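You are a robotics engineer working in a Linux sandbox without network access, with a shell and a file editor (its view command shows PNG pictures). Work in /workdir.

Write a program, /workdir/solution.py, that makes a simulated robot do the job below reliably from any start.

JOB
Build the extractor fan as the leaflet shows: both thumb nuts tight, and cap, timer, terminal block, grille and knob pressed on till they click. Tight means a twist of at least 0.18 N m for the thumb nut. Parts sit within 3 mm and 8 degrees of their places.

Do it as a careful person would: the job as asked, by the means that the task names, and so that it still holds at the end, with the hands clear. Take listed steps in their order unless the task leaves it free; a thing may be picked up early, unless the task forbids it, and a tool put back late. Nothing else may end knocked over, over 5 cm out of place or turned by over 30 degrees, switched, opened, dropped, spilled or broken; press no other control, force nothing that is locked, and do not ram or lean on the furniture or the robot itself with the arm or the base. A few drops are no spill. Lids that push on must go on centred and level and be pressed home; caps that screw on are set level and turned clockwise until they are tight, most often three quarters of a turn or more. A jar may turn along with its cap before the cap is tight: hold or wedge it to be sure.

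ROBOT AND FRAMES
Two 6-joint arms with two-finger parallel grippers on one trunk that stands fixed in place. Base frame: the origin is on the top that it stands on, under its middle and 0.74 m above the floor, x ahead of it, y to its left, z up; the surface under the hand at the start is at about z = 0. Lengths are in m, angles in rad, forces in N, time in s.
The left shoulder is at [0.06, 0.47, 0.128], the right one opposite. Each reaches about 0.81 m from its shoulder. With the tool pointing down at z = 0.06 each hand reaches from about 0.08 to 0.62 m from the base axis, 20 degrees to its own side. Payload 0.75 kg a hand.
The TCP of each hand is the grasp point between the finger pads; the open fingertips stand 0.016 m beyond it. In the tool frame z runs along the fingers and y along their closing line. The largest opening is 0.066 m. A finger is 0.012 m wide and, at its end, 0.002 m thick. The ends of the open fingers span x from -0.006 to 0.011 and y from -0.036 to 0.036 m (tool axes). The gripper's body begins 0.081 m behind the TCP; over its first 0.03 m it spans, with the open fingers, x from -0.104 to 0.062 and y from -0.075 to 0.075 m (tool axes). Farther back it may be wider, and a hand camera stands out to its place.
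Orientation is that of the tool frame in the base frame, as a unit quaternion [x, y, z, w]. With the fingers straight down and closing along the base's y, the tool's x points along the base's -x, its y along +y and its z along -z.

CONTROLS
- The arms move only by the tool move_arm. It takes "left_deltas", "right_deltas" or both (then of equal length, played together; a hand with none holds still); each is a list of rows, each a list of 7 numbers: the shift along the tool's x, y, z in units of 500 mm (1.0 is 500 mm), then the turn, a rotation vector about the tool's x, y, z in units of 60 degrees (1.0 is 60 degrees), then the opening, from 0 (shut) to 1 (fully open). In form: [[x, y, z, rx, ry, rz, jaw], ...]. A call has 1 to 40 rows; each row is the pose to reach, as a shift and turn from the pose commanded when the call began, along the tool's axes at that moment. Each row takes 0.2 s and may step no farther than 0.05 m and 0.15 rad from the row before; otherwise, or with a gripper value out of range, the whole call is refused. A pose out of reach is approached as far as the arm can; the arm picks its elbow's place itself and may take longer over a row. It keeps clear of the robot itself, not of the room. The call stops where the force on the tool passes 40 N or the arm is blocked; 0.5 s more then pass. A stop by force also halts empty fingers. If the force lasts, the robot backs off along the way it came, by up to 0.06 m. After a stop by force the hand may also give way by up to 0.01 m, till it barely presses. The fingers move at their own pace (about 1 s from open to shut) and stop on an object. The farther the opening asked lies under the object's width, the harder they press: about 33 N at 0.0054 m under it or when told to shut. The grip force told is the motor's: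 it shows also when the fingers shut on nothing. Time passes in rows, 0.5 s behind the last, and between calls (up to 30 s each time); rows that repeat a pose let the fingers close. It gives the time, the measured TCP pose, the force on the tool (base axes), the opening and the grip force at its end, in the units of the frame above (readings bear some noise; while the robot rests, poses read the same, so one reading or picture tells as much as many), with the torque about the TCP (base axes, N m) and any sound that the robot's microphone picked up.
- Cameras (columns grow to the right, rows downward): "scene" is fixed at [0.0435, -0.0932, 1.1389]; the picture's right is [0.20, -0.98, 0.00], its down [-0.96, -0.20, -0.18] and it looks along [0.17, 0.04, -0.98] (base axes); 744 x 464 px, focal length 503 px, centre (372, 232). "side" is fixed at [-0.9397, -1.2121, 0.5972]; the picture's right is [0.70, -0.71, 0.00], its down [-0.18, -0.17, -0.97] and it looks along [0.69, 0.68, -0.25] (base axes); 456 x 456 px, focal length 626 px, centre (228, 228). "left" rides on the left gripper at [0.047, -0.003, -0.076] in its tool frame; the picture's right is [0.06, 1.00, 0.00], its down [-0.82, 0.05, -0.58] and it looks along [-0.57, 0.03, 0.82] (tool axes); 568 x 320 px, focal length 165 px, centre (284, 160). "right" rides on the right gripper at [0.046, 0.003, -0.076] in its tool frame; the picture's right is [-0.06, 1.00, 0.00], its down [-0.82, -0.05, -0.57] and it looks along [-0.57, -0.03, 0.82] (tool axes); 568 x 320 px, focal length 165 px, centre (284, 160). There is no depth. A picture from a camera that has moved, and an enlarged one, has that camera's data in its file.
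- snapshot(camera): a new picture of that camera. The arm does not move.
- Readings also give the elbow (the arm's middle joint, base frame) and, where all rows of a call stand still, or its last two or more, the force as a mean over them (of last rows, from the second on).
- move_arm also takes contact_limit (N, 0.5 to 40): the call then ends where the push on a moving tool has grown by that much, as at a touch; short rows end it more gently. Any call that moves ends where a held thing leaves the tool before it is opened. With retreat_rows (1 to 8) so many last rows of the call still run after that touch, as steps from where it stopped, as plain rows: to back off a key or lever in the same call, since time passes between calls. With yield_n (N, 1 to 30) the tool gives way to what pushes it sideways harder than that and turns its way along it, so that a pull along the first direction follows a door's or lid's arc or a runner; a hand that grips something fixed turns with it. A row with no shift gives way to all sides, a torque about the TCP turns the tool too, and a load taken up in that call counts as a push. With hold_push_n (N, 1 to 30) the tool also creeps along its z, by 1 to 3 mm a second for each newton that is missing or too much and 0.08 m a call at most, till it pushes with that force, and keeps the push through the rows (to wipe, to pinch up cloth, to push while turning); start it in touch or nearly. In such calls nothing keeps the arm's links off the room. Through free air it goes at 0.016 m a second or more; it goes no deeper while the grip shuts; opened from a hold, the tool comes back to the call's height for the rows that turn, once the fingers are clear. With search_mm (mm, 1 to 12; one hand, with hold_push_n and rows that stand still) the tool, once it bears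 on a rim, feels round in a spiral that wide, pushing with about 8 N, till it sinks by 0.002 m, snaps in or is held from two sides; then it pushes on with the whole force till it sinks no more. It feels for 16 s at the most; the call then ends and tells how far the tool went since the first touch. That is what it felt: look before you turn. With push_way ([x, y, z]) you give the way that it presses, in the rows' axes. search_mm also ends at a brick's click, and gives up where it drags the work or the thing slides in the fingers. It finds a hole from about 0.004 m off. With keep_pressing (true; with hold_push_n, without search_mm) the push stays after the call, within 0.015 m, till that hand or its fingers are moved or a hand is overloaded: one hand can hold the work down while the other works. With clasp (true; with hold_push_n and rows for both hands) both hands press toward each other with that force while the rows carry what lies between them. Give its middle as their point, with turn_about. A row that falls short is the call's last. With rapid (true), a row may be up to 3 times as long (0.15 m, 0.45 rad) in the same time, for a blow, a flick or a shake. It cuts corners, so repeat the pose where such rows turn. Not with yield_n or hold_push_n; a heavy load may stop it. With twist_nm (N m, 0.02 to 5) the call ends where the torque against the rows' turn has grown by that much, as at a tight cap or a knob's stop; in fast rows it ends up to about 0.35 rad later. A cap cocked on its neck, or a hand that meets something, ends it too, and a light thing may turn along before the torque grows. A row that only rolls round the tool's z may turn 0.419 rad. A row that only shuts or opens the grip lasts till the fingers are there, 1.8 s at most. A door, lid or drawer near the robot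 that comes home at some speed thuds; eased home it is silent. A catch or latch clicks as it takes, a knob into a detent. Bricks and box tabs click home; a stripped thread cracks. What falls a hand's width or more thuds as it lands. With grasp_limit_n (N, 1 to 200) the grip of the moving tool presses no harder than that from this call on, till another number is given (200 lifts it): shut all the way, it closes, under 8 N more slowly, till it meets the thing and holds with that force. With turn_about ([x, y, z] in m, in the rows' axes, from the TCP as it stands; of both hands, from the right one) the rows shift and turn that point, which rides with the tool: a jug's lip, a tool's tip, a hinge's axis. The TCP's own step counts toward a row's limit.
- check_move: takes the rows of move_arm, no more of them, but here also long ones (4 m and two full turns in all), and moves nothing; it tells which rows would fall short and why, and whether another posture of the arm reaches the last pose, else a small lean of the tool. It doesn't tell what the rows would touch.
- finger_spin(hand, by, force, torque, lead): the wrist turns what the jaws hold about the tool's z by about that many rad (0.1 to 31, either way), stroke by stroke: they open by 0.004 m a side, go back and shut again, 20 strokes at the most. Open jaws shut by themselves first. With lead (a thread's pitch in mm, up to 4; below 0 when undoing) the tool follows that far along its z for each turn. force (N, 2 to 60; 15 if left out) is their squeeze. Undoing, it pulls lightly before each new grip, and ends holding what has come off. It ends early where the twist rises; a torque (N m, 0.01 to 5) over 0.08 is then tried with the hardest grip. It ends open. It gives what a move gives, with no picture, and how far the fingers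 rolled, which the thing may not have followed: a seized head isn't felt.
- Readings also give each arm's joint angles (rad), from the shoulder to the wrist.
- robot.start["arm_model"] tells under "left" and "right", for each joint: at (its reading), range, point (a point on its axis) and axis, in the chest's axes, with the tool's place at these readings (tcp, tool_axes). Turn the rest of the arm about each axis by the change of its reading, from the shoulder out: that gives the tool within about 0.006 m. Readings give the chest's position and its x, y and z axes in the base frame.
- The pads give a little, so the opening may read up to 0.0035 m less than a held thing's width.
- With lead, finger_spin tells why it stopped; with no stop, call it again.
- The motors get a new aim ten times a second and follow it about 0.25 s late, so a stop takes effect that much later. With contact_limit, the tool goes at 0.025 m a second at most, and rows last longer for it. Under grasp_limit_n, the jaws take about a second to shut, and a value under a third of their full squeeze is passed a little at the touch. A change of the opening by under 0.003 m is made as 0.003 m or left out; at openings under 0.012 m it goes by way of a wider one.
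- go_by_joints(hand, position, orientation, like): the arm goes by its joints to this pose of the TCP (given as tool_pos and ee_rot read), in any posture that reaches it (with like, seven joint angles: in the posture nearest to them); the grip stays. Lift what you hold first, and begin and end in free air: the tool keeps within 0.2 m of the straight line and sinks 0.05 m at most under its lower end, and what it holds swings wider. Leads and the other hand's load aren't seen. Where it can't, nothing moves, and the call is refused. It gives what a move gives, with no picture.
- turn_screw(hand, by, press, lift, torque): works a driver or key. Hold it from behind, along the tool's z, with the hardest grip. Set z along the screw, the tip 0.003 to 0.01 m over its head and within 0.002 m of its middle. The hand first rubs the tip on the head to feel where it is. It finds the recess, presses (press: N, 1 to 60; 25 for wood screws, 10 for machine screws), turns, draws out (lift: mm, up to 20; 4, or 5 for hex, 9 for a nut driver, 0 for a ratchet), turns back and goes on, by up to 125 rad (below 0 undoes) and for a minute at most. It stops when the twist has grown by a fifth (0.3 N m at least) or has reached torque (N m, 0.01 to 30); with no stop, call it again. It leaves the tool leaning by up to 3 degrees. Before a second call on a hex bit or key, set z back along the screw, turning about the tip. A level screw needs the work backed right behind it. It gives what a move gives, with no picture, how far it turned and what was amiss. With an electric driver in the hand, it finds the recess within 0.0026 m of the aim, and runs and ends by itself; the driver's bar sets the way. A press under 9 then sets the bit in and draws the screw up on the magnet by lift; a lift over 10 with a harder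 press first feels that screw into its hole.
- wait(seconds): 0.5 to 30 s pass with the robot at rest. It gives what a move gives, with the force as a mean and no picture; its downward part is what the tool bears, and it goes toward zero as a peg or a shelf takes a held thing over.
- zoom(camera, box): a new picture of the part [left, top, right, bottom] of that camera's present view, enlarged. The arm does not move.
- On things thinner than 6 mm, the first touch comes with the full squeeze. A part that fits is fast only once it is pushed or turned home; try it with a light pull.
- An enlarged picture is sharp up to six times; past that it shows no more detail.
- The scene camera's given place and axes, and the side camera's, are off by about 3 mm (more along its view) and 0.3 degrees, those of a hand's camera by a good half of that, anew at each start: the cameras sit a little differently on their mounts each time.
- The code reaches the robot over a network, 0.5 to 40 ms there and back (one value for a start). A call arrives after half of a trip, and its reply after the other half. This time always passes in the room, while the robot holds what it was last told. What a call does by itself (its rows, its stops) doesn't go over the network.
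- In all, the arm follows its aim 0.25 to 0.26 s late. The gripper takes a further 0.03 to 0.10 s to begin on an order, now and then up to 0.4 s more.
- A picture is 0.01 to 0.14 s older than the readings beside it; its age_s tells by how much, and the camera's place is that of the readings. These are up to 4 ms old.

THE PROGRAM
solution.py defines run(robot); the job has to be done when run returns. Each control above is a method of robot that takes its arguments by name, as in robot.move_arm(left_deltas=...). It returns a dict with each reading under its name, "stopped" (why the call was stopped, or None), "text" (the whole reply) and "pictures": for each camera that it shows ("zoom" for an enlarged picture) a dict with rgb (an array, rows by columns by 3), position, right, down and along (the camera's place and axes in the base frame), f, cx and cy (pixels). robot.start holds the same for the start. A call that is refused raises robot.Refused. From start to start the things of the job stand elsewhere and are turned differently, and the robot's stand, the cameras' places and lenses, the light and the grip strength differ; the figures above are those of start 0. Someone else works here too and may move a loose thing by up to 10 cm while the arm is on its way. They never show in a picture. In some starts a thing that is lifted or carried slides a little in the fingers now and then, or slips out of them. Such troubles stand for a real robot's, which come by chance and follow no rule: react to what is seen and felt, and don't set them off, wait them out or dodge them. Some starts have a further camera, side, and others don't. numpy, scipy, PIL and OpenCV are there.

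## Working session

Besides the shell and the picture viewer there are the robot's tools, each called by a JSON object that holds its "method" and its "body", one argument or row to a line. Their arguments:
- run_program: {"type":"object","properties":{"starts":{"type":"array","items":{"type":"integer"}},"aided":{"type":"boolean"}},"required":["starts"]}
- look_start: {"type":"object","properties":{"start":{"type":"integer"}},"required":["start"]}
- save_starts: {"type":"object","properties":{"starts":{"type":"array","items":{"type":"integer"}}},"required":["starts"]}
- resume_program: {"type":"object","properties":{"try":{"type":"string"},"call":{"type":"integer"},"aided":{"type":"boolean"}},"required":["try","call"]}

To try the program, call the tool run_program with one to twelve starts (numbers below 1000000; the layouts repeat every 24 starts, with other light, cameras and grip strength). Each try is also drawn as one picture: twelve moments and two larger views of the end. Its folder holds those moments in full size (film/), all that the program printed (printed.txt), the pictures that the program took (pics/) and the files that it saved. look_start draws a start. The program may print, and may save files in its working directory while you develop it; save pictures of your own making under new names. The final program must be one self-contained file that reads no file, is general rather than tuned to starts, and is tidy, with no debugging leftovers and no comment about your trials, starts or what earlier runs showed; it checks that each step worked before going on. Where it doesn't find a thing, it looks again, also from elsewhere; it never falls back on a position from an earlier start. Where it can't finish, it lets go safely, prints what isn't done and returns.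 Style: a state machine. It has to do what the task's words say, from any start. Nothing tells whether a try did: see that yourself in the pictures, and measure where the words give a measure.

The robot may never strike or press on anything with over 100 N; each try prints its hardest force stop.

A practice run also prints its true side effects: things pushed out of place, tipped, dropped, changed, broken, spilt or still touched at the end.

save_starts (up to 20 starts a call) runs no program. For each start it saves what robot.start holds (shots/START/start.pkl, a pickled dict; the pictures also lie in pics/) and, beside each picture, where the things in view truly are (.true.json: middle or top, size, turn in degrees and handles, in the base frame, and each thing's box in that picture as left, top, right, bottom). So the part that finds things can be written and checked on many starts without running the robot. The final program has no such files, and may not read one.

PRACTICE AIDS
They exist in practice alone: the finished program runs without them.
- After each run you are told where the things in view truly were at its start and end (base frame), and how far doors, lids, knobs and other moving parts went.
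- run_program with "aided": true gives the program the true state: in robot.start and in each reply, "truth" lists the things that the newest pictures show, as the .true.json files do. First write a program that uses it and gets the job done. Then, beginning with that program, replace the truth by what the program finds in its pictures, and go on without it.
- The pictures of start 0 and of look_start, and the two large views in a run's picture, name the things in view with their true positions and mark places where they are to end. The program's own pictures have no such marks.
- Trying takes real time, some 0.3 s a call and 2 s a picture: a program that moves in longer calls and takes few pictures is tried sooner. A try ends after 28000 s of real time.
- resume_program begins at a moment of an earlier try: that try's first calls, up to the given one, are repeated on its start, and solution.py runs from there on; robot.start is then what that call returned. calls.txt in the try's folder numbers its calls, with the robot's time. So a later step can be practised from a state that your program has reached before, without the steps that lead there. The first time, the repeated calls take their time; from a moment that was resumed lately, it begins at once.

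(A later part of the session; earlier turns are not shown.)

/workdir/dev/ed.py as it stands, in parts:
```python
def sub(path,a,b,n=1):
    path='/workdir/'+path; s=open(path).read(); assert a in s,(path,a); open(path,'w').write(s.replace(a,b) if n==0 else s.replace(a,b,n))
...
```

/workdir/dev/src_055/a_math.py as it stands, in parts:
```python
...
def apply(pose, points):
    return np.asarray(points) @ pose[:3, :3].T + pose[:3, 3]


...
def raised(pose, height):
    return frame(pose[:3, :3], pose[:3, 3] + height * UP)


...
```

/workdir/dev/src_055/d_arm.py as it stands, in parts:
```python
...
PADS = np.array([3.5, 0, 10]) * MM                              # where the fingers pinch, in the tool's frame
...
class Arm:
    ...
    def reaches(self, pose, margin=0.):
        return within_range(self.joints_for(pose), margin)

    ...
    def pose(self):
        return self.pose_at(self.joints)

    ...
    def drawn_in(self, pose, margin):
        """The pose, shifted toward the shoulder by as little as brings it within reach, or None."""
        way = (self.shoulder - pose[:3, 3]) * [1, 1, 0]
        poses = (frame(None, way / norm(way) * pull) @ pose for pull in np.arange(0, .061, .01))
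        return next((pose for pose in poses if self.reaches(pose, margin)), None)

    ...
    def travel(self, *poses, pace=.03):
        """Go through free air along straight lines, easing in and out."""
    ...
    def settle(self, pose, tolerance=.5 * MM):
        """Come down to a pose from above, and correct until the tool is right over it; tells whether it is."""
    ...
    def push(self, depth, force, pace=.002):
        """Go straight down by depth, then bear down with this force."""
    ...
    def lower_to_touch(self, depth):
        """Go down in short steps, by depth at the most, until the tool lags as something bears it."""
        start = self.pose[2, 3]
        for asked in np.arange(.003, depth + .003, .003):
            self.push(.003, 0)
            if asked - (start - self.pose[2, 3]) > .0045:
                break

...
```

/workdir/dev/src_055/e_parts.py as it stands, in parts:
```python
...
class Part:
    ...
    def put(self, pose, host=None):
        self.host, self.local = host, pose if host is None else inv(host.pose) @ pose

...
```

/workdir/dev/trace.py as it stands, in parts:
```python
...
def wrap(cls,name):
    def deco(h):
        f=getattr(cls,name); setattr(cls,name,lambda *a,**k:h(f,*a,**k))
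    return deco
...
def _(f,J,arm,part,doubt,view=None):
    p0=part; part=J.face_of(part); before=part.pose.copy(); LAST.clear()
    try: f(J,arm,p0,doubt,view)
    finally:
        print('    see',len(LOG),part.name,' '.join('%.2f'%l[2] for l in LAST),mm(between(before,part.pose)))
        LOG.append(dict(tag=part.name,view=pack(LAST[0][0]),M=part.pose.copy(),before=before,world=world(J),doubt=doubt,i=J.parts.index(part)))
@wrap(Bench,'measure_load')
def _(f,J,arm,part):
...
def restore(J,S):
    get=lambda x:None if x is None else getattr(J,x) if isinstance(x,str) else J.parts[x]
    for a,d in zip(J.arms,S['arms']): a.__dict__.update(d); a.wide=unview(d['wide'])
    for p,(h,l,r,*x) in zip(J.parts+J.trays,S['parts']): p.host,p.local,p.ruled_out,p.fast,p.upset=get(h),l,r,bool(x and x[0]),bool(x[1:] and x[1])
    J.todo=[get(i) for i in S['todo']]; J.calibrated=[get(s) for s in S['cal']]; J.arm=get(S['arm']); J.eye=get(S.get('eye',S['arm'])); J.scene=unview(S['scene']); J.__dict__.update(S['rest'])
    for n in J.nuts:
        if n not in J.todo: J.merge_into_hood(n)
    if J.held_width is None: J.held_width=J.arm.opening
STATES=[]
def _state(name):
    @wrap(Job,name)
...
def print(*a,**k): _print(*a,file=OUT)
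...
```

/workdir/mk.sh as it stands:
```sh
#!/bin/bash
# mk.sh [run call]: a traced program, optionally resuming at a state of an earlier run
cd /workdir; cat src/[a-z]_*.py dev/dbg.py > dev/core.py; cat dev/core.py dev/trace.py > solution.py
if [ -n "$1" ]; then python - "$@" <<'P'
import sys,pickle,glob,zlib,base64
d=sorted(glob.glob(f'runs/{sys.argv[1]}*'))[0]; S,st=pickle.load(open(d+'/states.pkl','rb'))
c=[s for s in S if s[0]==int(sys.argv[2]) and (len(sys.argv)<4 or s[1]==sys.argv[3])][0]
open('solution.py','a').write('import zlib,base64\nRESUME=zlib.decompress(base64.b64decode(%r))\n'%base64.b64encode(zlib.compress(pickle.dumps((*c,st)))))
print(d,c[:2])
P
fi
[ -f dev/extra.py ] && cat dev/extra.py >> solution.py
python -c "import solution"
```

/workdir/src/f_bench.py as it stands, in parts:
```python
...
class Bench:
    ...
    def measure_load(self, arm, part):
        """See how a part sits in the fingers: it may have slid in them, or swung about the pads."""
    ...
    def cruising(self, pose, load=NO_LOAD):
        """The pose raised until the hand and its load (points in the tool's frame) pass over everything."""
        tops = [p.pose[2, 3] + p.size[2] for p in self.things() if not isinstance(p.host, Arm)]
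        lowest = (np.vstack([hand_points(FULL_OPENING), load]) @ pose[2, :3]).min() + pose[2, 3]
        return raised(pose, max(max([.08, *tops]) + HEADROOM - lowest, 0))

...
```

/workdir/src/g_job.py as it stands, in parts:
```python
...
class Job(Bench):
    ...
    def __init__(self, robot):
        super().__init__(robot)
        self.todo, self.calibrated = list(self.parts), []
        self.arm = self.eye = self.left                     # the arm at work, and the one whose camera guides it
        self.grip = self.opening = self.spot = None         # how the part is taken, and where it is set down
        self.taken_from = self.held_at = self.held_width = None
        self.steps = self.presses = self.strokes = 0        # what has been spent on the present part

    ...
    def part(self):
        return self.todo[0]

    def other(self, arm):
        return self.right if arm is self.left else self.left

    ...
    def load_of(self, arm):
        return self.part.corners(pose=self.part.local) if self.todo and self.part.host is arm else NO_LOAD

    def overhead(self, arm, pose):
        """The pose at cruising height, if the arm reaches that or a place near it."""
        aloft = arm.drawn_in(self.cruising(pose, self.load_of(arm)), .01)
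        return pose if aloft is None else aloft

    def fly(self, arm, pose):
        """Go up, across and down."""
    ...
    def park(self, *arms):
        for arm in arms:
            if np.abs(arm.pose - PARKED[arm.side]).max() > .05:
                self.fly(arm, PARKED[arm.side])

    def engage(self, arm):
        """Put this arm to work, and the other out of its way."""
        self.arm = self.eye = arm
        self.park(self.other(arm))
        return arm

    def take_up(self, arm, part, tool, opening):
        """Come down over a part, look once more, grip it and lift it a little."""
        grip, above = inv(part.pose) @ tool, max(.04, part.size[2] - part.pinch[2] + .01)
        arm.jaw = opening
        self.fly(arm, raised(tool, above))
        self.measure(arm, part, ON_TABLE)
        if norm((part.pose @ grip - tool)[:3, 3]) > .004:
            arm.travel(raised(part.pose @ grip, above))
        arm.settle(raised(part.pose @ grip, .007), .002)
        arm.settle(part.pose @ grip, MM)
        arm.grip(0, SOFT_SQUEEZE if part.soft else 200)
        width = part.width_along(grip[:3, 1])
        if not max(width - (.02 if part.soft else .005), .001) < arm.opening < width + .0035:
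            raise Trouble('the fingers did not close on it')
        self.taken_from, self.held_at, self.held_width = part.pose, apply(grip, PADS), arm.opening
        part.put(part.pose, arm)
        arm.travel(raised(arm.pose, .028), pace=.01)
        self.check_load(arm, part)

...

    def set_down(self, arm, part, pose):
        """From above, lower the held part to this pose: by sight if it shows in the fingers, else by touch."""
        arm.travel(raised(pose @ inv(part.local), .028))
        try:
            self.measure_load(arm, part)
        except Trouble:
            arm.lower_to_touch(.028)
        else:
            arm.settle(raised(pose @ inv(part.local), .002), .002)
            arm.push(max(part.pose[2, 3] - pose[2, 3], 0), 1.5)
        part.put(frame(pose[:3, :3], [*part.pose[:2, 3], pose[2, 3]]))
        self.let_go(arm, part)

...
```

```bash
cd /workdir; cat src/d_arm.py; sed -n 228,256p src/f_bench.py
```

```text
# ---------------------------------------------------------------- the arms

JOINT_LOW = np.array([-3.0, -1.78, .45, -3.0, .15, -2.98])
JOINT_HIGH = np.array([3.0, 1.19, 3.04, 3.0, 2.15, 2.98])
JOINT_STIFFNESS = np.array([43, 265, 227, 78, 37, 10.4])        # N m / rad
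JOINT_DRAG = np.array([2, 14, 8.5, 3, 4, 4.5]) * 1e-3           # lag behind the aim from friction
UPPER_ARM, FOREARM, HAND = np.array([.05955, 0, .3]), .3, .2
FULL_OPENING = .066
HARD_PUSH = 31                                                  # N: one step short of the robot's force stop
# How far joint zeros, the arm's foot and the camera's mount may be from what the robot tells.
FLAW_SPREAD = np.r_[[.012] * 3, [.06] * 3, [.005] * 3, [.007] * 3, [.0017] * 3, [.003] * 3]
PADS = np.array([3.5, 0, 10]) * MM                              # where the fingers pinch, in the tool's frame
TIP = np.array([4, 0, 16]) * MM
# A finger's cross-sections: z, from x, to x, and from y, to y beyond half the opening (mm).
FINGER = np.array([(16, -1.5, 9.5, -.3, 2), (0, -6.5, 12, .5, 6.5), (-20, -15, 16.5, 2.5, 16.5),
                   (-37, -22, 20.5, 4, 23), (-52, -28.5, 30, 5.5, 26), (-74, -24, 24, 6, 28)])
# The rail, the cameras, their bracket and the wrist, with a margin: ranges of x, y and z (mm).
HAND_BLOCKS = (((-32, 32), (-80, 80), (-110, -70)), ((32, 66), (-36, 36), (-95, -69)),
               ((-60, -32), (-36, 36), (-110, -78)), ((-119, -60), (-36, 36), (-140, -91)),
               ((-36, 36), (-40, 40), (-230, -124)))


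def within_range(joints, margin):
    return bool(((joints > JOINT_LOW + margin) & (joints < JOINT_HIGH - margin)).all())


def hand_at(point, yaw=0., lean=0.):
    """The tool's pose that puts the pads at this point."""
    return tool_pose(point, yaw, lean) @ frame(None, -PADS)


def finger_points(sections, opening, across=2):
    return np.array([(x, y + opening / 2 / MM, z) for z, x0, x1, y0, y1 in sections
                     for x in np.linspace(x0, x1, across) for y in (y0, y1)]) * MM


@functools.cache
def hand_points(opening):
    """Points all over the hand's surface."""
    finger = finger_points(np.vstack([np.linspace(a, b, 4) for a, b in zip(FINGER, FINGER[1:])]), opening, 4)
    blocks = [np.array(list(itertools.product(*(np.linspace(a, b, (b - a) // 14 + 2) for a, b in block)))) * MM
              for block in HAND_BLOCKS]
    return np.vstack([finger, finger * [1, -1, 1], *blocks])


class Trouble(Exception):
    """A step did not go as it should."""


class Arm:
    """One arm and its camera. All poses are true ones: the readings corrected for the arm's flaws."""

    def __init__(self, robot, side):
        self.robot, self.side = robot, side
        self.sign = -1 if side == 'left' else 1
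        self.shoulder = np.array([.06, -self.sign * .47, .128])
        self.flaws = np.zeros(18)
        self.sounds = ''
        self.shunned, self.barred = [], []      # postures in which something went wrong, or that the robot refused
        self.take(robot.start)
        self.jaw, self.bound_for = self.opening, self.joints
        self.aim = self.joints - self.sag(self.joints)
        self.heading, self.astray = np.zeros(6), False
        self.wide = View(robot.start['pictures'][side])
        self.mount = inv(self.told) @ self.wide.told

    # -- kinematics

    def chain(self, joints):
        """The ideal arm's tool pose, joint axes and points on them."""
        waist = turn_z(self.sign * joints[0])
        upper = waist @ turn_y(joints[1])
        fore = upper @ turn_y(joints[2])
        rolled = fore @ turn_z(self.sign * joints[3])
        hand = rolled @ turn_y(joints[4]) @ turn_z(self.sign * joints[5])
        elbow = self.shoulder + upper @ UPPER_ARM
        wrist = elbow + FOREARM * fore[:, 2]
        axes = [self.sign * UP, waist[:, 1], waist[:, 1], self.sign * fore[:, 2], rolled[:, 1],
                self.sign * hand[:, 2]]
        points = [self.shoulder, self.shoulder, elbow, wrist, wrist, wrist]
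        return frame(hand, wrist + HAND * hand[:, 2]), np.array(axes), np.array(points)

    def ideal_joints(self, pose):
        x, y, z = pose[:3, 3] - HAND * pose[:3, 2] - self.shoulder
        upper, crook = norm(UPPER_ARM), np.arctan2(UPPER_ARM[0], UPPER_ARM[2])
        span = np.clip(norm([x, y, z]), .02, upper + FOREARM - 1e-6)
        heading = np.arctan2(y, x)
        lift = np.arctan2(np.hypot(x, y), z) - crook - np.arccos(
            (upper ** 2 + span ** 2 - FOREARM ** 2) / (2 * upper * span))
        bend = np.pi + crook - np.arccos((upper ** 2 + FOREARM ** 2 - span ** 2) / (2 * upper * FOREARM))
        hand = (turn_z(heading) @ turn_y(lift + bend)).T @ pose[:3, :3]
        return np.array([self.sign * heading, lift, bend, self.sign * np.arctan2(hand[1, 2], hand[0, 2]),
                         np.arccos(np.clip(hand[2, 2], -1, 1)),
                         self.sign * np.arctan2(hand[2, 1], -hand[2, 0])])

    def foot(self, flaws):
        return moved(frame(None, self.shoulder), flaws[6:12]) @ frame(None, -self.shoulder)

    def pose_at(self, joints, flaws=None):
        flaws = self.flaws if flaws is None else flaws
        return self.foot(flaws) @ self.chain(joints + flaws[:6])[0]

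    def camera_at(self, joints, flaws=None):
        flaws = self.flaws if flaws is None else flaws
        return self.pose_at(joints, flaws) @ moved(self.mount, flaws[12:])

    def joints_for(self, pose):
        return self.ideal_joints(inv(self.foot(self.flaws)) @ pose) - self.flaws[:6]

    def reaches(self, pose, margin=0.):
        return within_range(self.joints_for(pose), margin)

    def strain(self, pose, margin=.15):
        """How awkward a pose is for the arm, or how like one that has gone wrong; infinite if out of reach."""
        joints = self.joints_for(pose)
        if not within_range(joints, margin) or any(norm(joints - other) < .25 for other in self.barred):
            return np.inf
        bent = .3 * joints[5] ** 2 + .5 * joints[3] ** 2 + 6 * max(joints[2] - 2.15, 0) ** 2 + 1.5 * (1 + pose[2, 2])
        return bent + sum(3 * np.exp(-np.square((joints - other) / .4).sum()) for other in self.shunned)

    def jacobian(self, joints):
        pose, axes, points = self.chain(joints + self.flaws[:6])
        return np.vstack([np.cross(axes, pose[:3, 3] - points).T, axes.T])

    def sag(self, joints):
        """How far the arm's own weight pulls the joints past their aim."""
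        reach = norm((self.chain(joints)[2][3] - self.shoulder)[:2])
        return np.array([0, .038 * reach, .004, 0, 0, 0])

    @property
    def pose(self):
        return self.pose_at(self.joints)

    def hulls(self):
        """Sets of points whose convex hulls hold the foot, the links and the hand."""
        foot, corners = self.shoulder * [1, 1, 0], np.array(list(itertools.product((-.035, .035), repeat=3)))
        ends = [foot, *self.chain(self.joints)[2][1:4]]
        return [foot + [turn_z(k * np.pi / 6) @ [.105, 0, .02] for k in range(12)],
                *(np.vstack([a + corners, b + corners]) for a, b in zip(ends, ends[1:])),
                apply(self.pose, hand_points(FULL_OPENING))]

    def clears_mast(self, pose):
        elbow, wrist = self.chain(self.joints_for(pose))[2][2:4]
        return norm(np.linspace(elbow, wrist, 12)[:, :2], axis=1).min() > .055

    def drawn_in(self, pose, margin):
        """The pose, shifted toward the shoulder by as little as brings it within reach, or None."""
        way = (self.shoulder - pose[:3, 3]) * [1, 1, 0]
        poses = (frame(None, way / norm(way) * pull) @ pose for pull in np.arange(0, .061, .01))
        return next((pose for pose in poses if self.reaches(pose, margin)), None)

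    # -- moving

    def take(self, reply):
        self.reply = reply
        self.told = frame(Rotation.from_quat(reply[self.side + '_ee_rot']).as_matrix(),
                          reply[self.side + '_tool_pos'])
        self.joints = self.ideal_joints(self.told)
        self.opening = reply[self.side + '_opening']
        self.sounds += ' '.join(line for line in reply['text'].splitlines() if line.startswith('heard'))

    def send(self, aims, **options):
        """Run the joints through these aims, in rows that the robot accepts."""
        rows, last = [], self.aim
        for aim in aims:
            change = between(self.chain(last)[0], self.chain(aim)[0])
            count = int(max(norm(change[:3]) / .04, norm(change[3:]) / .13)) + 1
            rows += list(np.linspace(last, aim, count + 1)[1:])
            last = aim
        for first in range(0, len(rows), 22):
            origin, deltas = inv(self.chain(self.aim)[0]), []
            for self.aim in rows[first:first + 22]:
                change = between(np.eye(4), origin @ self.chain(self.aim)[0])
                deltas.append([*(change / np.repeat([.5, np.pi / 3], 3)).tolist(),
                               float(np.clip(self.jaw / FULL_OPENING, 0, 1))])
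            self.take(self.robot.move_arm(**{self.side + '_deltas': deltas}, **options))
            if 'out of reach' in self.reply['text']:
                self.barred.append(self.bound_for)
            if self.reply['stopped'] or 'out of reach' in self.reply['text']:
                self.lose_aim()
                raise Trouble(self.reply['stopped'] or 'a pose is out of reach')

    def leg(self, start, pose, pace):
        """Joint readings on the straight way to a pose; a load stays level if the joints allow it."""
        origin, goal = self.pose_at(start), self.joints_for(pose)
        shift, spin = pose[:3, 3] - origin[:3, 3], frame(pose[:3, :3] @ origin[:3, :3].T)
        tip = between(upright((0, 0, 0), yaw_of(spin)), spin)[3:]
        shares = np.linspace(0, 1, int(max(norm(shift), np.abs(goal - start).max() / 4) / pace) + 3)[1:]
        shares -= np.sin(2 * np.pi * shares) / 12
        blends = start + shares[:, None] * (goal - start)
        level = ([turn(t * tip) @ turn_z(t * (yaw_of(spin) + 2 * np.pi * k)) @ origin[:3, :3] for t in shares]
                 for k in (0, 1, -1))
        for turns in (*level, [self.pose_at(blend)[:3, :3] for blend in blends]):
            poses = [frame(axes, origin[:3, 3] + t * shift) for axes, t in zip(turns, shares)]
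            way = np.array([self.joints_for(pose) for pose in poses])
            good = (np.abs(way - blends).max(1) < 1) & [self.reaches(pose) for pose in poses]
            if good.all():
                break
        return list(np.where(good[:, None], way, blends))

    def travel(self, *poses, pace=.03):
        """Go through free air along straight lines, easing in and out."""
        way = [self.joints]
        for pose in poses:
            self.bound_for = self.joints_for(pose)
            if not self.reaches(pose):
                raise Trouble('a pose is out of reach')
            way += self.leg(way[-1], pose, pace)
        aims, lead = [], self.aim - self.joints + self.sag(self.joints)
        for before, joints in zip(way, way[1:]):
            lead = np.clip(lead + 8 * (joints - before), -JOINT_DRAG, JOINT_DRAG)
            aims.append(joints - self.sag(joints) + lead)
        self.send(aims + aims[-1:])
        self.heading = lead / JOINT_DRAG

    def creep(self, pose, pace=.002):
        """Go a short way from where the tool is, allowing for the friction in the joints."""
        change = self.joints_for(pose) - self.joints
        heading = np.where(np.abs(change) > 8e-4, np.sign(change), self.heading)
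        start = self.aim + .7 * (heading - self.heading) * JOINT_DRAG
        count = int(norm(pose[:3, 3] - self.pose[:3, 3]) / pace) + 1
        self.heading = heading
        self.send([start + change * t for t in (*np.linspace(0, 1, count + 1)[1:], 1)])

    def settle(self, pose, tolerance=.5 * MM):
        """Come down to a pose from above, and correct until the tool is right over it; tells whether it is."""
        for attempt in range(2):
            if attempt or self.pose[2, 3] > pose[2, 3] + .012:
                self.travel(raised(pose, .008), pace=.012)
            self.creep(raised(pose, .004))
            for slack in np.array([0, .2, .5, .9]) * MM:
                self.creep(frame(pose[:3, :3], [*pose[:2, 3], min(pose[2, 3], self.pose[2, 3] + .001)]))
                if norm((self.pose - pose)[:2, 3]) < tolerance + slack:
                    return True
        return False

    def push(self, depth, force, pace=.002):
        """Go straight down by depth, then bear down with this force."""
        start, lead = self.pose, self.aim - self.joints
        down = self.joints_for(raised(start, -MM)) - self.joints
        heading = np.where(np.abs(down) > 4e-4, np.sign(down), self.heading)
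        lead = lead + .7 * (heading - self.heading) * JOINT_DRAG
        self.heading = heading
        aims = [self.joints_for(raised(start, -d)) + lead for d in np.linspace(0, depth, int(depth / pace) + 2)[1:]]
        give = -self.jacobian(self.joints)[2] / JOINT_STIFFNESS
        aims += [aims[-1] + give * f for f in np.linspace(0, force, int(force / 3) + 2)[1:]]
        self.send(aims + aims[-1:])

    def rise_to(self, height):
        """Come back up, if the tool has sunk below this height."""
        for _ in range(3):
            if self.pose[2, 3] < height - .0015:
                self.creep(raised(self.pose, height - self.pose[2, 3]))

    def lower_to_touch(self, depth):
        """Go down in short steps, by depth at the most, until the tool lags as something bears it."""
        start = self.pose[2, 3]
        for asked in np.arange(.003, depth + .003, .003):
            self.push(.003, 0)
            if asked - (start - self.pose[2, 3]) > .0045:
                break

    def twist(self, angle):
        """Roll the hand clockwise about its own axis; returns the torque it then bears, friction included."""
        roll = self.sign * angle * np.eye(6)[5]
        self.heading[5] = self.sign
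        self.send([self.aim + roll] * 2)
        lag = self.sign * (self.aim - self.joints)[5]
        return (self.reply[self.side + '_torque'][2] + lag * JOINT_STIFFNESS[5]) / 2

    def push_to_click(self, most):
        """Bear down harder and harder, by this much at the most; tells whether a click was heard."""
        for _ in range(most // 4):
            if 'snap' not in self.sounds and self.reply[self.side + '_contact_force'][2] < HARD_PUSH:
                self.push(0, 4)
        return 'snap' in self.sounds

    def relax(self):
        """Stop bearing on whatever the tool touches."""
        self.heading = np.zeros(6)
        self.send([self.joints - self.sag(self.joints)] * 2)

    def grip(self, opening, squeeze=200):
        self.jaw = opening
        self.send([self.aim] * 2, grasp_limit_n=squeeze)

    def lose_aim(self):
        """The robot has changed the arm's aim by itself: guess it until it can be set anew."""
        self.aim, self.heading, self.astray = self.joints - self.sag(self.joints), np.zeros(6), True

    def regain_aim(self):
        """In free air, set the aim to a known pose."""
        pose = self.chain(self.aim)[0]
        self.take(self.robot.go_by_joints(hand=self.side, position=pose[:3, 3].tolist(),
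                                          orientation=Rotation.from_matrix(pose[:3, :3]).as_quat().tolist(),
                                          like=list(self.reply[self.side + '_joint angles'])))
        self.astray = False

    # -- looking

    def look(self, points=None):
        """A picture from the hand's camera, enlarged so that it just holds these points."""
        self.wide.pose = self.camera_at(self.joints)
        view = photograph(self.robot, self.side, self.wide, points)
        view.joints = self.ideal_joints(view.told @ inv(self.mount))
        view.pose, view.tool = self.camera_at(view.joints), self.pose_at(view.joints)
        for sign in (1, -1):
            for k in range(len(FINGER) - 1):
                hull = finger_points(FINGER[k:k + 2] + [0, -1.5, 1.5, -.7, 1.5], self.opening)
                view.cover(apply(view.tool, hull * [1, sign, 1]), 2)
        return view

    def calibrate(self, sightings, landmark, doubt):
        """Find the arm's flaws, and the landmark's pose, from sightings of it.

        A sighting: joint readings, the landmark's pose before the camera, and a weight matrix."""
        spread = np.r_[FLAW_SPREAD, doubt]

        def misfit(scaled):
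            flaws, pose = (scaled * spread)[:18], moved(landmark, (scaled * spread)[18:])
            return np.concatenate([scaled] + [weight @ between(pose, self.camera_at(joints, flaws) @ seen)
                                              for joints, seen, weight in sightings])

        scaled = np.r_[self.flaws / FLAW_SPREAD, np.zeros(6)]
        for _ in range(3):
            now = misfit(scaled)
            slope = np.array([misfit(scaled + 1e-3 * unit) - now for unit in np.eye(24)]).T / 1e-3
            scaled -= np.linalg.lstsq(slope, now, rcond=None)[0]
        self.flaws = (scaled * spread)[:18]
        return moved(landmark, (scaled * spread)[18:]), norm(misfit(scaled)[24:].reshape(-1, 6), axis=1)


def photograph(robot, camera, wide, points=None):
    """A new picture, enlarged around these points; wide is the camera's whole view."""
    box = None
    if points is not None:
        pixels = np.clip(wide.project(points), 0, wide.size)
        low, high = pixels.min(0), pixels.max(0)
        size = wide.size * np.clip(((high - low) / wide.size).max(), 1 / 6, 1)
        if size[0] < .95 * wide.size[0]:
            corner = np.clip((low + high - size) / 2, 0, wide.size - size)
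            box = [int(x) for x in (*corner, *(corner + size))]
    view = View(robot.zoom(camera=camera, box=box)['pictures']['zoom'] if box else
                robot.snapshot(camera=camera)['pictures'][camera])
    view.cast = wide.cast
    return view


            if len(sightings) < 3:
                guesses = [moved(pose, np.array([0, 0, rise, 0, 0, spin]))
                           for rise in (-.012, 0, .012) for spin in np.arange(-2, 3) * .05]
                _, shift, pose = max(((*best_shift(view, plate.shape, guess, 30 if sightings else 50), guess)
                                      for guess in guesses), key=lambda result: result[0])
                pose = shifted_in(view, pose, shift)
            pose, score, covariance = fit([view], plate.shape, pose, [.02] * 3 + [.1] * 3, (8, 6, 4, 2.5, 2.5))
            if score > .42:
                weight = inv(np.linalg.cholesky(covariance + np.diag(np.repeat([.0003, .0025], 3) ** 2)))
                sightings.append((view.joints, inv(view.pose) @ pose, weight))
                views.append(view)
                pose, misfits = arm.calibrate(sightings, rough, doubt)
                plate.put(pose)
        while len(sightings) >= 5 and misfits.max() > 4:
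            del sightings[misfits.argmax()]
            pose, misfits = arm.calibrate(sightings, rough, doubt)
            plate.put(pose)
        if len(sightings) < 5:
            raise Trouble(f'the {arm.side} hand could not calibrate itself on the back plate')
        arm.wide.cast = cast_of(views, apply(plate.pose, (norm(plate.size[:2]) / 2 + .012) * RING))

    def correct_scene(self, seen_at):
        """Set the scene camera right by the back plate, which it saw at seen_at and whose true pose is known now."""
        view, plate = self.scene_view(), self.plate
        pose, score, _ = fit([view], plate.shape, seen_at, (.02, .02, .015, .001, .001, .02), (6, 4, 3, 2.5, 2.5))
        if score < .3 or norm(view.project(pose[:3, 3]) - view.project(seen_at[:3, 3])) > 4:
            raise Trouble('it has been moved')
        self.scene_fix = plate.pose @ inv(pose) @ self.scene_fix
        for part in self.things(plate):
```

```bash
cd /workdir; diff -u dev/src_055/f_bench.py src/f_bench.py; diff -u dev/src_055/g_job.py src/g_job.py; diff -u dev/src_055/b_vision.py src/b_vision.py; cat dev/t73.py; cat dev/st.py; nproc; free -g
```

```text
--- dev/src_055/f_bench.py	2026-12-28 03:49:57.104652396 +0000
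+++ src/f_bench.py	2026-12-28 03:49:57.130895190 +0000
@@ -160,7 +160,7 @@
         return fits, guesses
 
     def measure(self, arm, part, doubt, view=None):
-        """Refine a part's pose with a hand's camera; what is mounted on it follows."""
+        """Refine a part's pose with a hand's camera; what is mounted on it follows. Returns the fit's score."""
         face = self.face_of(part)
         view = view or arm.look(face.corners(.008))
         others, pose = self.neighbours(face), face.pose
@@ -173,6 +173,18 @@
         if best[1] < SEEN:
             raise Trouble(f'the {face.name} is not where it was')
         self.put_by_face(part, best[0])
+        return best[1]
+
+    def measure_seated(self, arm, part):
+        """See how a part sits on its seat, and that it is not the empty seat that looks like it."""
+        view, base = arm.look(part.corners(.008)), part.on.pose
+        score = self.measure(arm, part, ASKEW, view)
+        seat = base @ upright(part.seat, yaw_of(inv(base) @ part.pose))
+        pose, level_score, _ = fit([view], part.shape, seat, ON_TABLE, others=self.neighbours(part))
+        part.put(pose if level_score > score + .05 else part.pose, part.on)
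+        if showing_through(view, part.on.shape, base, (part.shape, part.pose)) > max(score, level_score, .7) - .05:
+            part.lose()
+            raise Trouble('its seat is empty')
 
     def measure_load(self, arm, part):
         """See how a part sits in the fingers: it may have slid in them, or swung about the pads."""
@@ -189,7 +201,7 @@
         for sinkings in ((0,), (.008, .016, .024)):
             guesses = [raised(frame(turn(closing * angle), pads) @ frame(None, -pads) @ pose, -sinking)
                        for angle in np.arange(-4, 5) * .07 for sinking in sinkings]
-            for _, shift, guess in best_first([(*best_shift(view, shape, g, reach), g) for g in guesses])[:3]:
+            for _, shift, guess in best_first([(*best_shift(view, shape, g, reach), g) for g in guesses])[:9]:
                 found, score, _ = fit([view], shape, shifted_in(view, guess, shift), slid, prior=guess)
                 change = between(pose, found)
                 fits.append((score, -.8 * abs(change[3:] @ closing) - 5 * abs(change[2]), found))
--- dev/src_055/g_job.py	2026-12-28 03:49:57.104788792 +0000
+++ src/g_job.py	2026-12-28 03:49:57.131707530 +0000
@@ -51,15 +51,18 @@
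     def load_of(self, arm):
         return self.part.corners(pose=self.part.local) if self.todo and self.part.host is arm else NO_LOAD
 
+    def overhead(self, arm, pose):
+        """The pose at cruising height, if the arm reaches that or a place near it."""
+        aloft = arm.drawn_in(self.cruising(pose, self.load_of(arm)), .01)
+        return pose if aloft is None else aloft
+
     def fly(self, arm, pose):
         """Go up, across and down."""
-        load = self.load_of(arm)
-        aloft = arm.drawn_in(self.cruising(arm.pose, load), .01)
-        aloft = arm.pose if aloft is None else aloft
+        aloft = self.overhead(arm, arm.pose)
         if arm.astray:
             arm.travel(aloft, pace=.015)
             arm.regain_aim()
-        way = [aloft, self.cruising(pose, load), pose]
+        way = [aloft, self.overhead(arm, pose), pose]
         arm.travel(*[b for a, b in zip([arm.pose] + way, way) if np.abs(a - b).max() > .002] or [pose])
 
     def park(self, *arms):
@@ -346,8 +349,7 @@
             part.put(part.pose)
         else:
             self.measure(self.eye, self.plate, ON_TABLE)
-        self.measure(self.eye, part, ASKEW)
-        part.put(part.pose, part.on)
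+        self.measure_seated(self.eye, part)
         home = part.on_seat() and abs((part.local[:3, 3] - part.seat)[2]) < .0025
         if not (home and part.fast):
             if part in self.nuts and (self.strokes or part.on_seat()):
--- dev/src_055/b_vision.py	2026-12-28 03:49:57.103991866 +0000
+++ src/b_vision.py	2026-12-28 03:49:57.131149862 +0000
@@ -318,6 +318,16 @@
     return pose, found / sum(len(edge) - .7 * edge.washed_out.sum() for edge in edges), inv(normal)
 
 
+def showing_through(view, shape, pose, cover):
+    """Of the shape's edges that cover (a shape and its pose) should hide, the share that the picture shows."""
+    edges = Edges(view, shape, pose)
+    edges.keep(~np.isin(edges.index, Edges(view, shape, pose, [cover]).index))
+    if len(edges) < 12:
+        return 0.
+    edges.match(pose, 4)
+    return edges.weight.mean()
+
+
 def best_shift(view, shape, pose, reach, others=()):
     """Slide the shape's edges over the picture; returns the best score and its shift in pixels."""
     edges = Edges(view, shape, pose, others, 300)
import sys; sys.path[:0]=['/workdir/dev']
from st import *
L=load('055_start2009')
for i in (88,89):
    e=L[i]; view=unpack(e['view']); part=P[e['i']]; pose=e['before']; T=e['load']; pads=apply(T,PADS); closing=T[:3,1]; shape=part.shape
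    swing = np.r_[np.cross(closing, pose[:3, 3] - pads), closing]; slid = np.c_[np.diag(IN_HAND), .1 * swing]
    reach = .008 * view.focal / norm(view.pose[:3, 3] - pads)
    steady, score, _ = fit([view], shape, pose, IN_HAND); print(i,'steady',round(score,2),len(Edges(view,shape,steady)))
    for angle in np.arange(-4,5)*.07:
        g=frame(turn(closing * angle), pads) @ frame(None, -pads) @ pose; s,shift=best_shift(view,shape,g,reach)
        found, score, _ = fit([view], shape, shifted_in(view, g, shift), slid, prior=g)
        print('  ',round(angle/DEG),'shift %.2f fit %.2f n %d swing %.1f'%(s,score,len(Edges(view,shape,found)),between(pose,found)[3:]@closing/DEG), len(Edges(view,shape,g)))
import sys; sys.path[:0]=['/workdir/dev']
from show import *
import solution, builtins; print=builtins.print
class R0:
    class Refused(Exception): pass
def job(run,call,state=None):
    d=sorted(glob.glob(f'/workdir/runs/{run}*'))[0]; S,st=pickle.load(open(d+'/states.pkl','rb'))
    c=[s for s in S if s[0]==call and state in(None,s[1])][0]
    r=R0(); r.start=st; r.n=0; r.last={}; J=Job(r); restore(J,pickle.loads(c[2])); solution.JOB=J; return J
2
               total        used        free      shared  buff/cache   available
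Mem:               3           0           3           0           0           3
Swap:              0           0           0
```

```bash
cd /workdir; sed -n 270,300p src/f_bench.py; cat dev/ed.py; sed -n 1,110p src/e_parts.py; grep -n "^\[" runs/055_start2009*/trace.txt | sed -n 28,70p
```

```text
    # -- planning

    def crowding(self, points, *skip):
        """How close these points come to things; infinite where they touch."""
        distances = np.array([np.minimum(points[:, 2], ELBOW_ROOM)] + [
            part.distances(points, ELBOW_ROOM) for part in [self.fixed, *self.things(*skip)]])
        return np.square(1 - distances / ELBOW_ROOM).sum() if distances.min() > .0007 else np.inf

    def cruising(self, pose, load=NO_LOAD):
        """The pose raised until the hand and its load (points in the tool's frame) pass over everything."""
        tops = [p.pose[2, 3] + p.size[2] for p in self.things() if not isinstance(p.host, Arm)]
        lowest = (np.vstack([hand_points(FULL_OPENING), load]) @ pose[2, :3]).min() + pose[2, 3]
        return raised(pose, max(max([.08, *tops]) + HEADROOM - lowest, 0))

    def cost(self, arm, pose, opening, *skip, load=NO_LOAD, margin=.15):
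        """How awkward a pose of the hand is; infinite where it can't be had."""
        strain = arm.strain(pose, margin)
        if strain == np.inf or not (arm.clears_mast(pose) and arm.reaches(self.cruising(pose, load), margin)):
            return np.inf
        return strain + self.crowding(apply(pose, hand_points(round(opening, 3))), *skip)

    def building_site(self):
        """A free place for the back plate, with the hood's box toward the robot."""
        plate, wanted = self.plate, np.array([.275, .095, 0])
        offsets = itertools.product(np.arange(-4, 5) * .01, np.arange(-5, 6) * .01, [0])
        for offset in sorted(offsets, key=norm):
            pose = upright(wanted + offset, np.pi)
            studs = [self.cruising(hand_at(apply(pose, nut.seat))) for nut in self.nuts]
            if (all(self.left.reaches(raised(stud, .01), .1) for stud in studs)
                    and self.crowding(apply(pose, plate.footprint(.01) + .009 * UP), plate) == 0):
                return pose
def sub(path,a,b,n=1):
    path='/workdir/'+path; s=open(path).read(); assert a in s,(path,a); open(path,'w').write(s.replace(a,b) if n==0 else s.replace(a,b,n))
def cut(path,a,b,new):
    "replace from the start of a up to the start of b"
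    path='/workdir/'+path; s=open(path).read(); i=s.index(a); j=s.index(b,i+1); open(path,'w').write(s[:i]+new+s[j:])
# ---------------------------------------------------------------- what is known of the things

QUARTER_X, QUARTER_Y = turn([np.pi / 2, 0, 0]), turn([0, np.pi / 2, 0])


class Part:
    """A thing, and where it is: on the table, in a hand or on another part (sizes are given in mm).

    pinch, width: the point at which it is gripped, and how wide it is there.
    on, seat: the part that takes it, and its place on that part.
    entry: how far above its seat it meets its socket or shaft.
    short: how far above its seat the fingers let it go.
    sides: in how many turns about its height it looks alike (0: it is round).
    marks: where a block's top bears a screw or a dot, along its long side.
    clicks, soft: whether it is pressed on till it clicks, and whether it squashes in a grip."""

    def __init__(self, name, shape, colour, size, pinch, width=None, on=None, seat=(0, 0, 0), entry=0, short=0,
                 sides=0, marks=(), clicks=False, soft=False):
        self.name, self.shape, self.colour, self.size = name, shape, colour, np.array(size) * MM
        self.pinch, self.width = np.array(pinch) * MM, (width or size[0]) * MM
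        self.on, self.seat, self.entry, self.short = on, np.array(seat) * MM, entry * MM, short * MM
        self.sides, self.marks, self.clicks, self.soft = sides, np.array(marks) * MM, clicks, soft
        self.host, self.local = None, None
        self.fast = False       # it has clicked home, or is screwed tight
        self.upset = False      # something has gone wrong with it, so it may have fallen over
        self.ruled_out = []     # the last few places where it seemed to be, but was not

    @property
    def pose(self):
        return self.local if self.host is None else self.host.pose @ self.local

    @property
    def known(self):
        return self.local is not None and getattr(self.host, 'known', True)

    def put(self, pose, host=None):
        self.host, self.local = host, pose if host is None else inv(host.pose) @ pose

    def lose(self):
        self.host = self.local = None
        self.upset = True

    @property
    def middle(self):
        return apply(self.pose, self.size * UP / 2)

    def corners(self, margin=0., pose=None):
        signs = np.array(list(itertools.product((-1, 1), repeat=3)))
        return apply(self.pose if pose is None else pose, signs * (self.size / 2 + margin) + self.size * UP / 2)

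    def footprint(self, margin):
        """Points all over the ground that it covers, in its own frame."""
        x, y = (np.linspace(-half, half, int(half / .005)) for half in self.size[:2] / 2 + margin)
        return np.array(list(itertools.product(x, y, [0.])))

    def width_along(self, way):
        """How wide it is between fingers that close this way, given in its own frame."""
        return self.size[np.abs(way).argmax()] if self.sides == 2 else self.width

    def on_seat(self):
        """Whether it has entered its socket or shaft, if not all the way."""
        local = inv(self.on.pose) @ self.pose
        *aside, height = local[:3, 3] - self.seat
        turned = abs(wrapped(yaw_of(local) * self.sides)) / max(self.sides, 1)
        return norm(aside) < .0025 and max(tilt_of(local), turned) < 7 * DEG and height < self.entry

    def distances(self, points, limit):
        """How far these points are from the part, up to limit."""
        local = apply(inv(self.pose), points)
        near = (np.abs(local - self.size * UP / 2) < self.size / 2 + limit).all(1)
        distances = np.full(len(points), limit)
        if near.any():
            distances[near] = np.minimum(self.shape.distance(local[near]), limit)
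        return distances

    def resting(self, spot, axes):
        """The pose in which it rests on this spot, turned as these axes tell."""
        middle = spot + np.abs(axes[2]) @ self.size / 2 * UP
        return frame(axes, middle - axes[:, 2] * self.size[2] / 2)

    def attitudes(self):
        """The turns in which to look for it, in a list for each face that it may rest on."""
        if not self.sides:
            lying = [turn_z(yaw * DEG) @ QUARTER_X for yaw in range(0, 360, 20)]
            return [[np.eye(3)], lying] if self.upset and self.size[0] < .06 else [[np.eye(3)]]
        leans = [np.eye(3), QUARTER_X, QUARTER_Y] if self.sides == 2 else [np.eye(3)]
        step = 15 if self.sides == 2 else 5
        return [[turn_z(yaw * DEG) @ lean for yaw in range(0, 360 // self.sides, step)] for lean in leans]


def fan_parts():
    """The fan's parts, in the leaflet's order."""
    plate = Part('back plate', plate_shape(), (144, 140, 128), (200, 160, 80), (28.3, -1, 26), 3, sides=1)
    motor = Part('motor', motor_shape(), (210, 202, 180), (42, 42, 51), (0, 0, 16),
                 on=plate, seat=(*AXIS, 6), entry=7.1)
    impeller = Part('impeller', impeller_shape(), (63, 62, 58), (92, 92, 19), (0, 0, 11), 26,
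                    on=motor, seat=(0, 0, 24), entry=27)
    cap = Part('cap', cap_shape(), (206, 72, 62), (20, 20, 14), (0, 0, 8.5),
               on=motor, seat=(0, 0, 42.5), entry=8.5, clicks=True)
    terminal = Part('terminal block', terminal_shape(), (220, 125, 50), (24, 16, 28), (0, 0, 19),
                    on=plate, seat=(66, -33, 6), entry=8.1, sides=2, marks=(-6.8, 0, 6.8), clicks=True)
    capacitor = Part('capacitor', capacitor_shape(), (220, 213, 193), (22, 22, 38), (0, 0, 26),
                     on=plate, seat=(66, -2, 6), entry=10.2)
    timer = Part('timer', timer_shape(), (75, 120, 189), (26, 40, 32), (0, 0, 21),
                 on=plate, seat=(66, 43, 6), entry=8.8, sides=2, marks=(-9, 9), clicks=True)
    hood = Part('hood', hood_shape(), (240, 235, 215), (200, 160, 85), (52, 0, 72.5), 35.5,
                on=plate, seat=(0, 0, 6), entry=15, sides=1)
    nuts = [Part('thumb nut', add_nut(Shape(.5)), (75, 73, 68), (27, 27, 15), (0, 0, 10),
                 on=plate, seat=(*stud, 68), entry=12, short=5.5) for stud in STUDS]
    pad = Part('filter pad', pad_shape(), (80, 107, 151), (58, 58, 18), (0, 0, 13.5),
100:[167] plan terminal block t=265
101:[167] pick terminal block t=265
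107:[179] relay terminal block t=289
112:[190] inspect terminal block t=305
115:[194] find_top terminal block t=313
117:[197] plan terminal block t=319
118:[197] pick terminal block t=319
124:[210] relay terminal block t=347
129:[223] inspect terminal block t=372
131:[226] find_top terminal block t=379
133:[227] plan terminal block t=379
134:[227] pick terminal block t=379
140:[238] mount terminal block t=395
152:[255] check terminal block t=418
156:[257] survey capacitor t=418
158:[260] inspect capacitor t=424
160:[262] plan capacitor t=428
161:[262] pick capacitor t=428
167:[274] mount capacitor t=441
175:[290] check capacitor t=460
178:[292] plan capacitor t=460
179:[292] pick capacitor t=460
185:[302] mount capacitor t=473
208:[344] check capacitor t=517
212:[346] survey timer t=517
214:[349] inspect timer t=524
217:[353] find_top timer t=532
219:[356] plan timer t=540
220:[356] pick timer t=540
226:[366] relay timer t=558
231:[378] inspect timer t=576
234:[383] find_top timer t=588
236:[384] plan timer t=588
237:[384] pick timer t=588
243:[395] mount timer t=604
250:[406] recover timer t=620
254:[412] recover timer t=630
257:[416] recover timer t=637
260:[420] recover timer t=643
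262:[421] recover timer t=645
264:[422] recover timer t=646
266:[423] recover timer t=648
268:[424] recover timer t=649
```

```bash
cd /workdir; python - <<'P'
import sys; sys.path[:0]=['dev']
from ed import *
g='src/g_job.py'
sub(g,'''        """The pose at cruising height, if the arm reaches that or a place near it."""
        aloft = arm.drawn_in(self.cruising(pose, self.load_of(arm)), .01)
        return pose if aloft is None else aloft
''','''        """The pose at cruising height, drawn in a little if that brings it within reach."""
        aloft = self.cruising(pose, self.load_of(arm))
        nearer = arm.drawn_in(aloft, .01)
        return aloft if nearer is None else nearer
''')
sub(g,'''        aloft = self.overhead(arm, arm.pose)
        if arm.astray:''','''        aloft = self.overhead(arm, arm.pose)
        aloft = aloft if arm.reaches(aloft) else arm.pose
        if arm.astray:''')
sub(g,'self.taken_from = self.held_at = self.held_width = None','self.taken_from = self.taken_as = self.held_at = self.held_width = None')
sub(g,'''        self.taken_from, self.held_at, self.held_width = part.pose, apply(grip, PADS), arm.opening
        part.put(part.pose, arm)
''','''        self.taken_from, self.held_at, self.held_width = part.pose, apply(grip, PADS), arm.opening
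        part.put(part.pose, arm)
        self.taken_as = part.local
''')
sub(g,'''    def set_down(self, arm, part, pose):
        """From above, lower the held part to this pose: by sight if it shows in the fingers, else by touch."""
        arm.travel(raised(pose @ inv(part.local), .028))
        try:
            self.measure_load(arm, part)
        except Trouble:
            arm.lower_to_touch(.028)
        else:
            arm.settle(raised(pose @ inv(part.local), .002), .002)
            arm.push(max(part.pose[2, 3] - pose[2, 3], 0), 1.5)
''','''    def can_bring(self, arm, part, pose):
        """Whether the arm can lower the part, as it now sits in the fingers, to this pose."""
        tool = pose @ inv(part.local)
        return all(arm.reaches(stop) for stop in (self.overhead(arm, tool), raised(tool, .028), tool))

    def set_down(self, arm, part, pose):
        """From above, lower the held part to this pose: by sight if that can be, else by touch."""
        arm.travel(raised(pose @ inv(part.local), .028))
        by_sight = False
        with contextlib.suppress(Trouble):
            self.measure_load(arm, part)
            by_sight = self.can_bring(arm, part, pose)
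        if by_sight:
            arm.settle(raised(pose @ inv(part.local), .002), .002)
            arm.push(max(part.pose[2, 3] - pose[2, 3], 0), 1.5)
        else:
            arm.lower_to_touch(.028)
''')
sub(g,'''                self.park(self.other(arm))
                self.fly(arm, raised(self.taken_from''','''                self.park(self.other(arm))
                if not self.can_bring(arm, part, self.taken_from):
                    part.local = self.taken_as
                self.fly(arm, raised(self.taken_from''')
t='dev/trace.py'
sub(t,'    try: f(J,arm,p0,doubt,view)\n','    try: return f(J,arm,p0,doubt,view)\n')
sub(t,"    if J.held_width is None: J.held_width=J.arm.opening\n","    if J.held_width is None: J.held_width=J.arm.opening\n    if J.taken_as is None and J.grip is not None: J.taken_as=inv(J.grip)\n")
sub(t,"@wrap(Bench,'measure_load')","""_st=showing_through
def showing_through(*a):
    r=_st(*a); print('    through %.2f'%r,' '.join('%.2f'%l[2] for l in LAST)); return r
@wrap(Bench,'measure_load')""")
P
./mk.sh 055_start2009 406 recover
```

```text
runs/055_start2009 (406, 'recover')
```

{"method": "resume_program", "body": {
  "try": "055_start2009",
  "call": 406
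}}

```text
start 2009: the program ran to its end; ended at 1288 s after 395 calls; force stops 8, the hardest at 40 N; side effects: none; picture: runs/056_start2009/film.png
truly, at the start (base frame, m): fan back plate middle [0.34, 0.087, 0.04], turned -95.0 degrees; fan motor middle [0.42, 0.28, 0.03], turned -90.0 degrees; impeller middle [0.403, 0.413, 0.014], turned -90.0 degrees; capacitor middle [0.259, 0.258, 0.023], turned -60.0 degrees; fan hood middle [0.41, -0.166, 0.047], turned -86.0 degrees; filter pad middle [0.273, -0.241, 0.013], turned -86.0 degrees; spinner cap middle [0.394, 0.336, 0.011], turned 175.0 degrees; timer module middle [0.324, 0.263, 0.017], turned -79.0 degrees; terminal block middle [0.195, 0.336, 0.008], turned -97.0 degrees; thumb nut middle [0.277, -0.124, 0.012], turned -163.0 degrees; thumb nut middle [0.176, -0.126, 0.008], turned -84.0 degrees; round grille middle [0.286, 0.412, 0.022], turned 88.0 degrees; timer knob middle [0.315, 0.335, 0.011], turned -90.0 degrees; purple face cloth middle [0.347, -0.433, 0.018], its own corners [[0.353, -0.424, 0.003], [0.462, -0.379, 0.003], [0.301, -0.505, 0.003], [0.203, -0.389, 0.004]], 34% lying open; bathroom cleaner spray middle [0.437, -0.722, 0.25], turned -8.0 degrees; sanitiser spray middle [0.308, -0.731, 0.25], turned -5.0 degrees
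truly, at the end (base frame, m): fan back plate middle [0.268, 0.106, 0.04], turned 175.0 degrees; fan motor middle [0.292, 0.103, 0.031], turned -120.0 degrees; impeller middle [0.291, 0.103, 0.039], turned -140.0 degrees; capacitor middle [0.193, 0.072, 0.02], turned 161.0 degrees; fan hood middle [0.41, -0.166, 0.047], turned -86.0 degrees; filter pad middle [0.273, -0.241, 0.013], turned -86.0 degrees; spinner cap middle [0.292, 0.103, 0.055], turned 141.0 degrees; timer module middle [0.479, 0.168, 0.013], turned -120.0 degrees; terminal block middle [0.205, 0.144, 0.019], turned 175.0 degrees; thumb nut middle [0.277, -0.124, 0.012], turned -163.0 degrees; thumb nut middle [0.176, -0.126, 0.008], turned -84.0 degrees; round grille middle [0.286, 0.412, 0.022], turned 88.0 degrees; timer knob middle [0.315, 0.335, 0.011], turned -90.0 degrees; purple face cloth middle [0.347, -0.433, 0.018], its own corners [[0.353, -0.424, 0.003], [0.462, -0.379, 0.003], [0.301, -0.505, 0.003], [0.203, -0.389, 0.004]], 34% lying open; green parts tray middle [0.345, 0.355, 0.006], turned -90.0 degrees; bathroom cleaner spray middle [0.437, -0.722, 0.25], turned -8.0 degrees
mit at 40 N (the readings are from after the stop); the commanded pose is now the measured one
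timer: stopped in row 7 (left hand): the force on the tool passed its limit at 40 N (the readings are from after the stop); the commanded pose is now the measured one
timer: stopped in row 3 (left hand): the force on the tool passed its limit at 40 N (the readings are from after the stop); the commanded pose is now the measured one
timer: stopped in row 3 (left hand): the force on the tool passed its limit at 40 N (the readings are from after the stop); the commanded pose is now the measured one
timer: it has slid in the fingers
Not done: timer, hood, thumb nut, thumb nut, filter pad, knob, grille
 left: ['timer', 'hood', 'thumb nut', 'thumb nut', 'filter pad', 'knob', 'grille']
```

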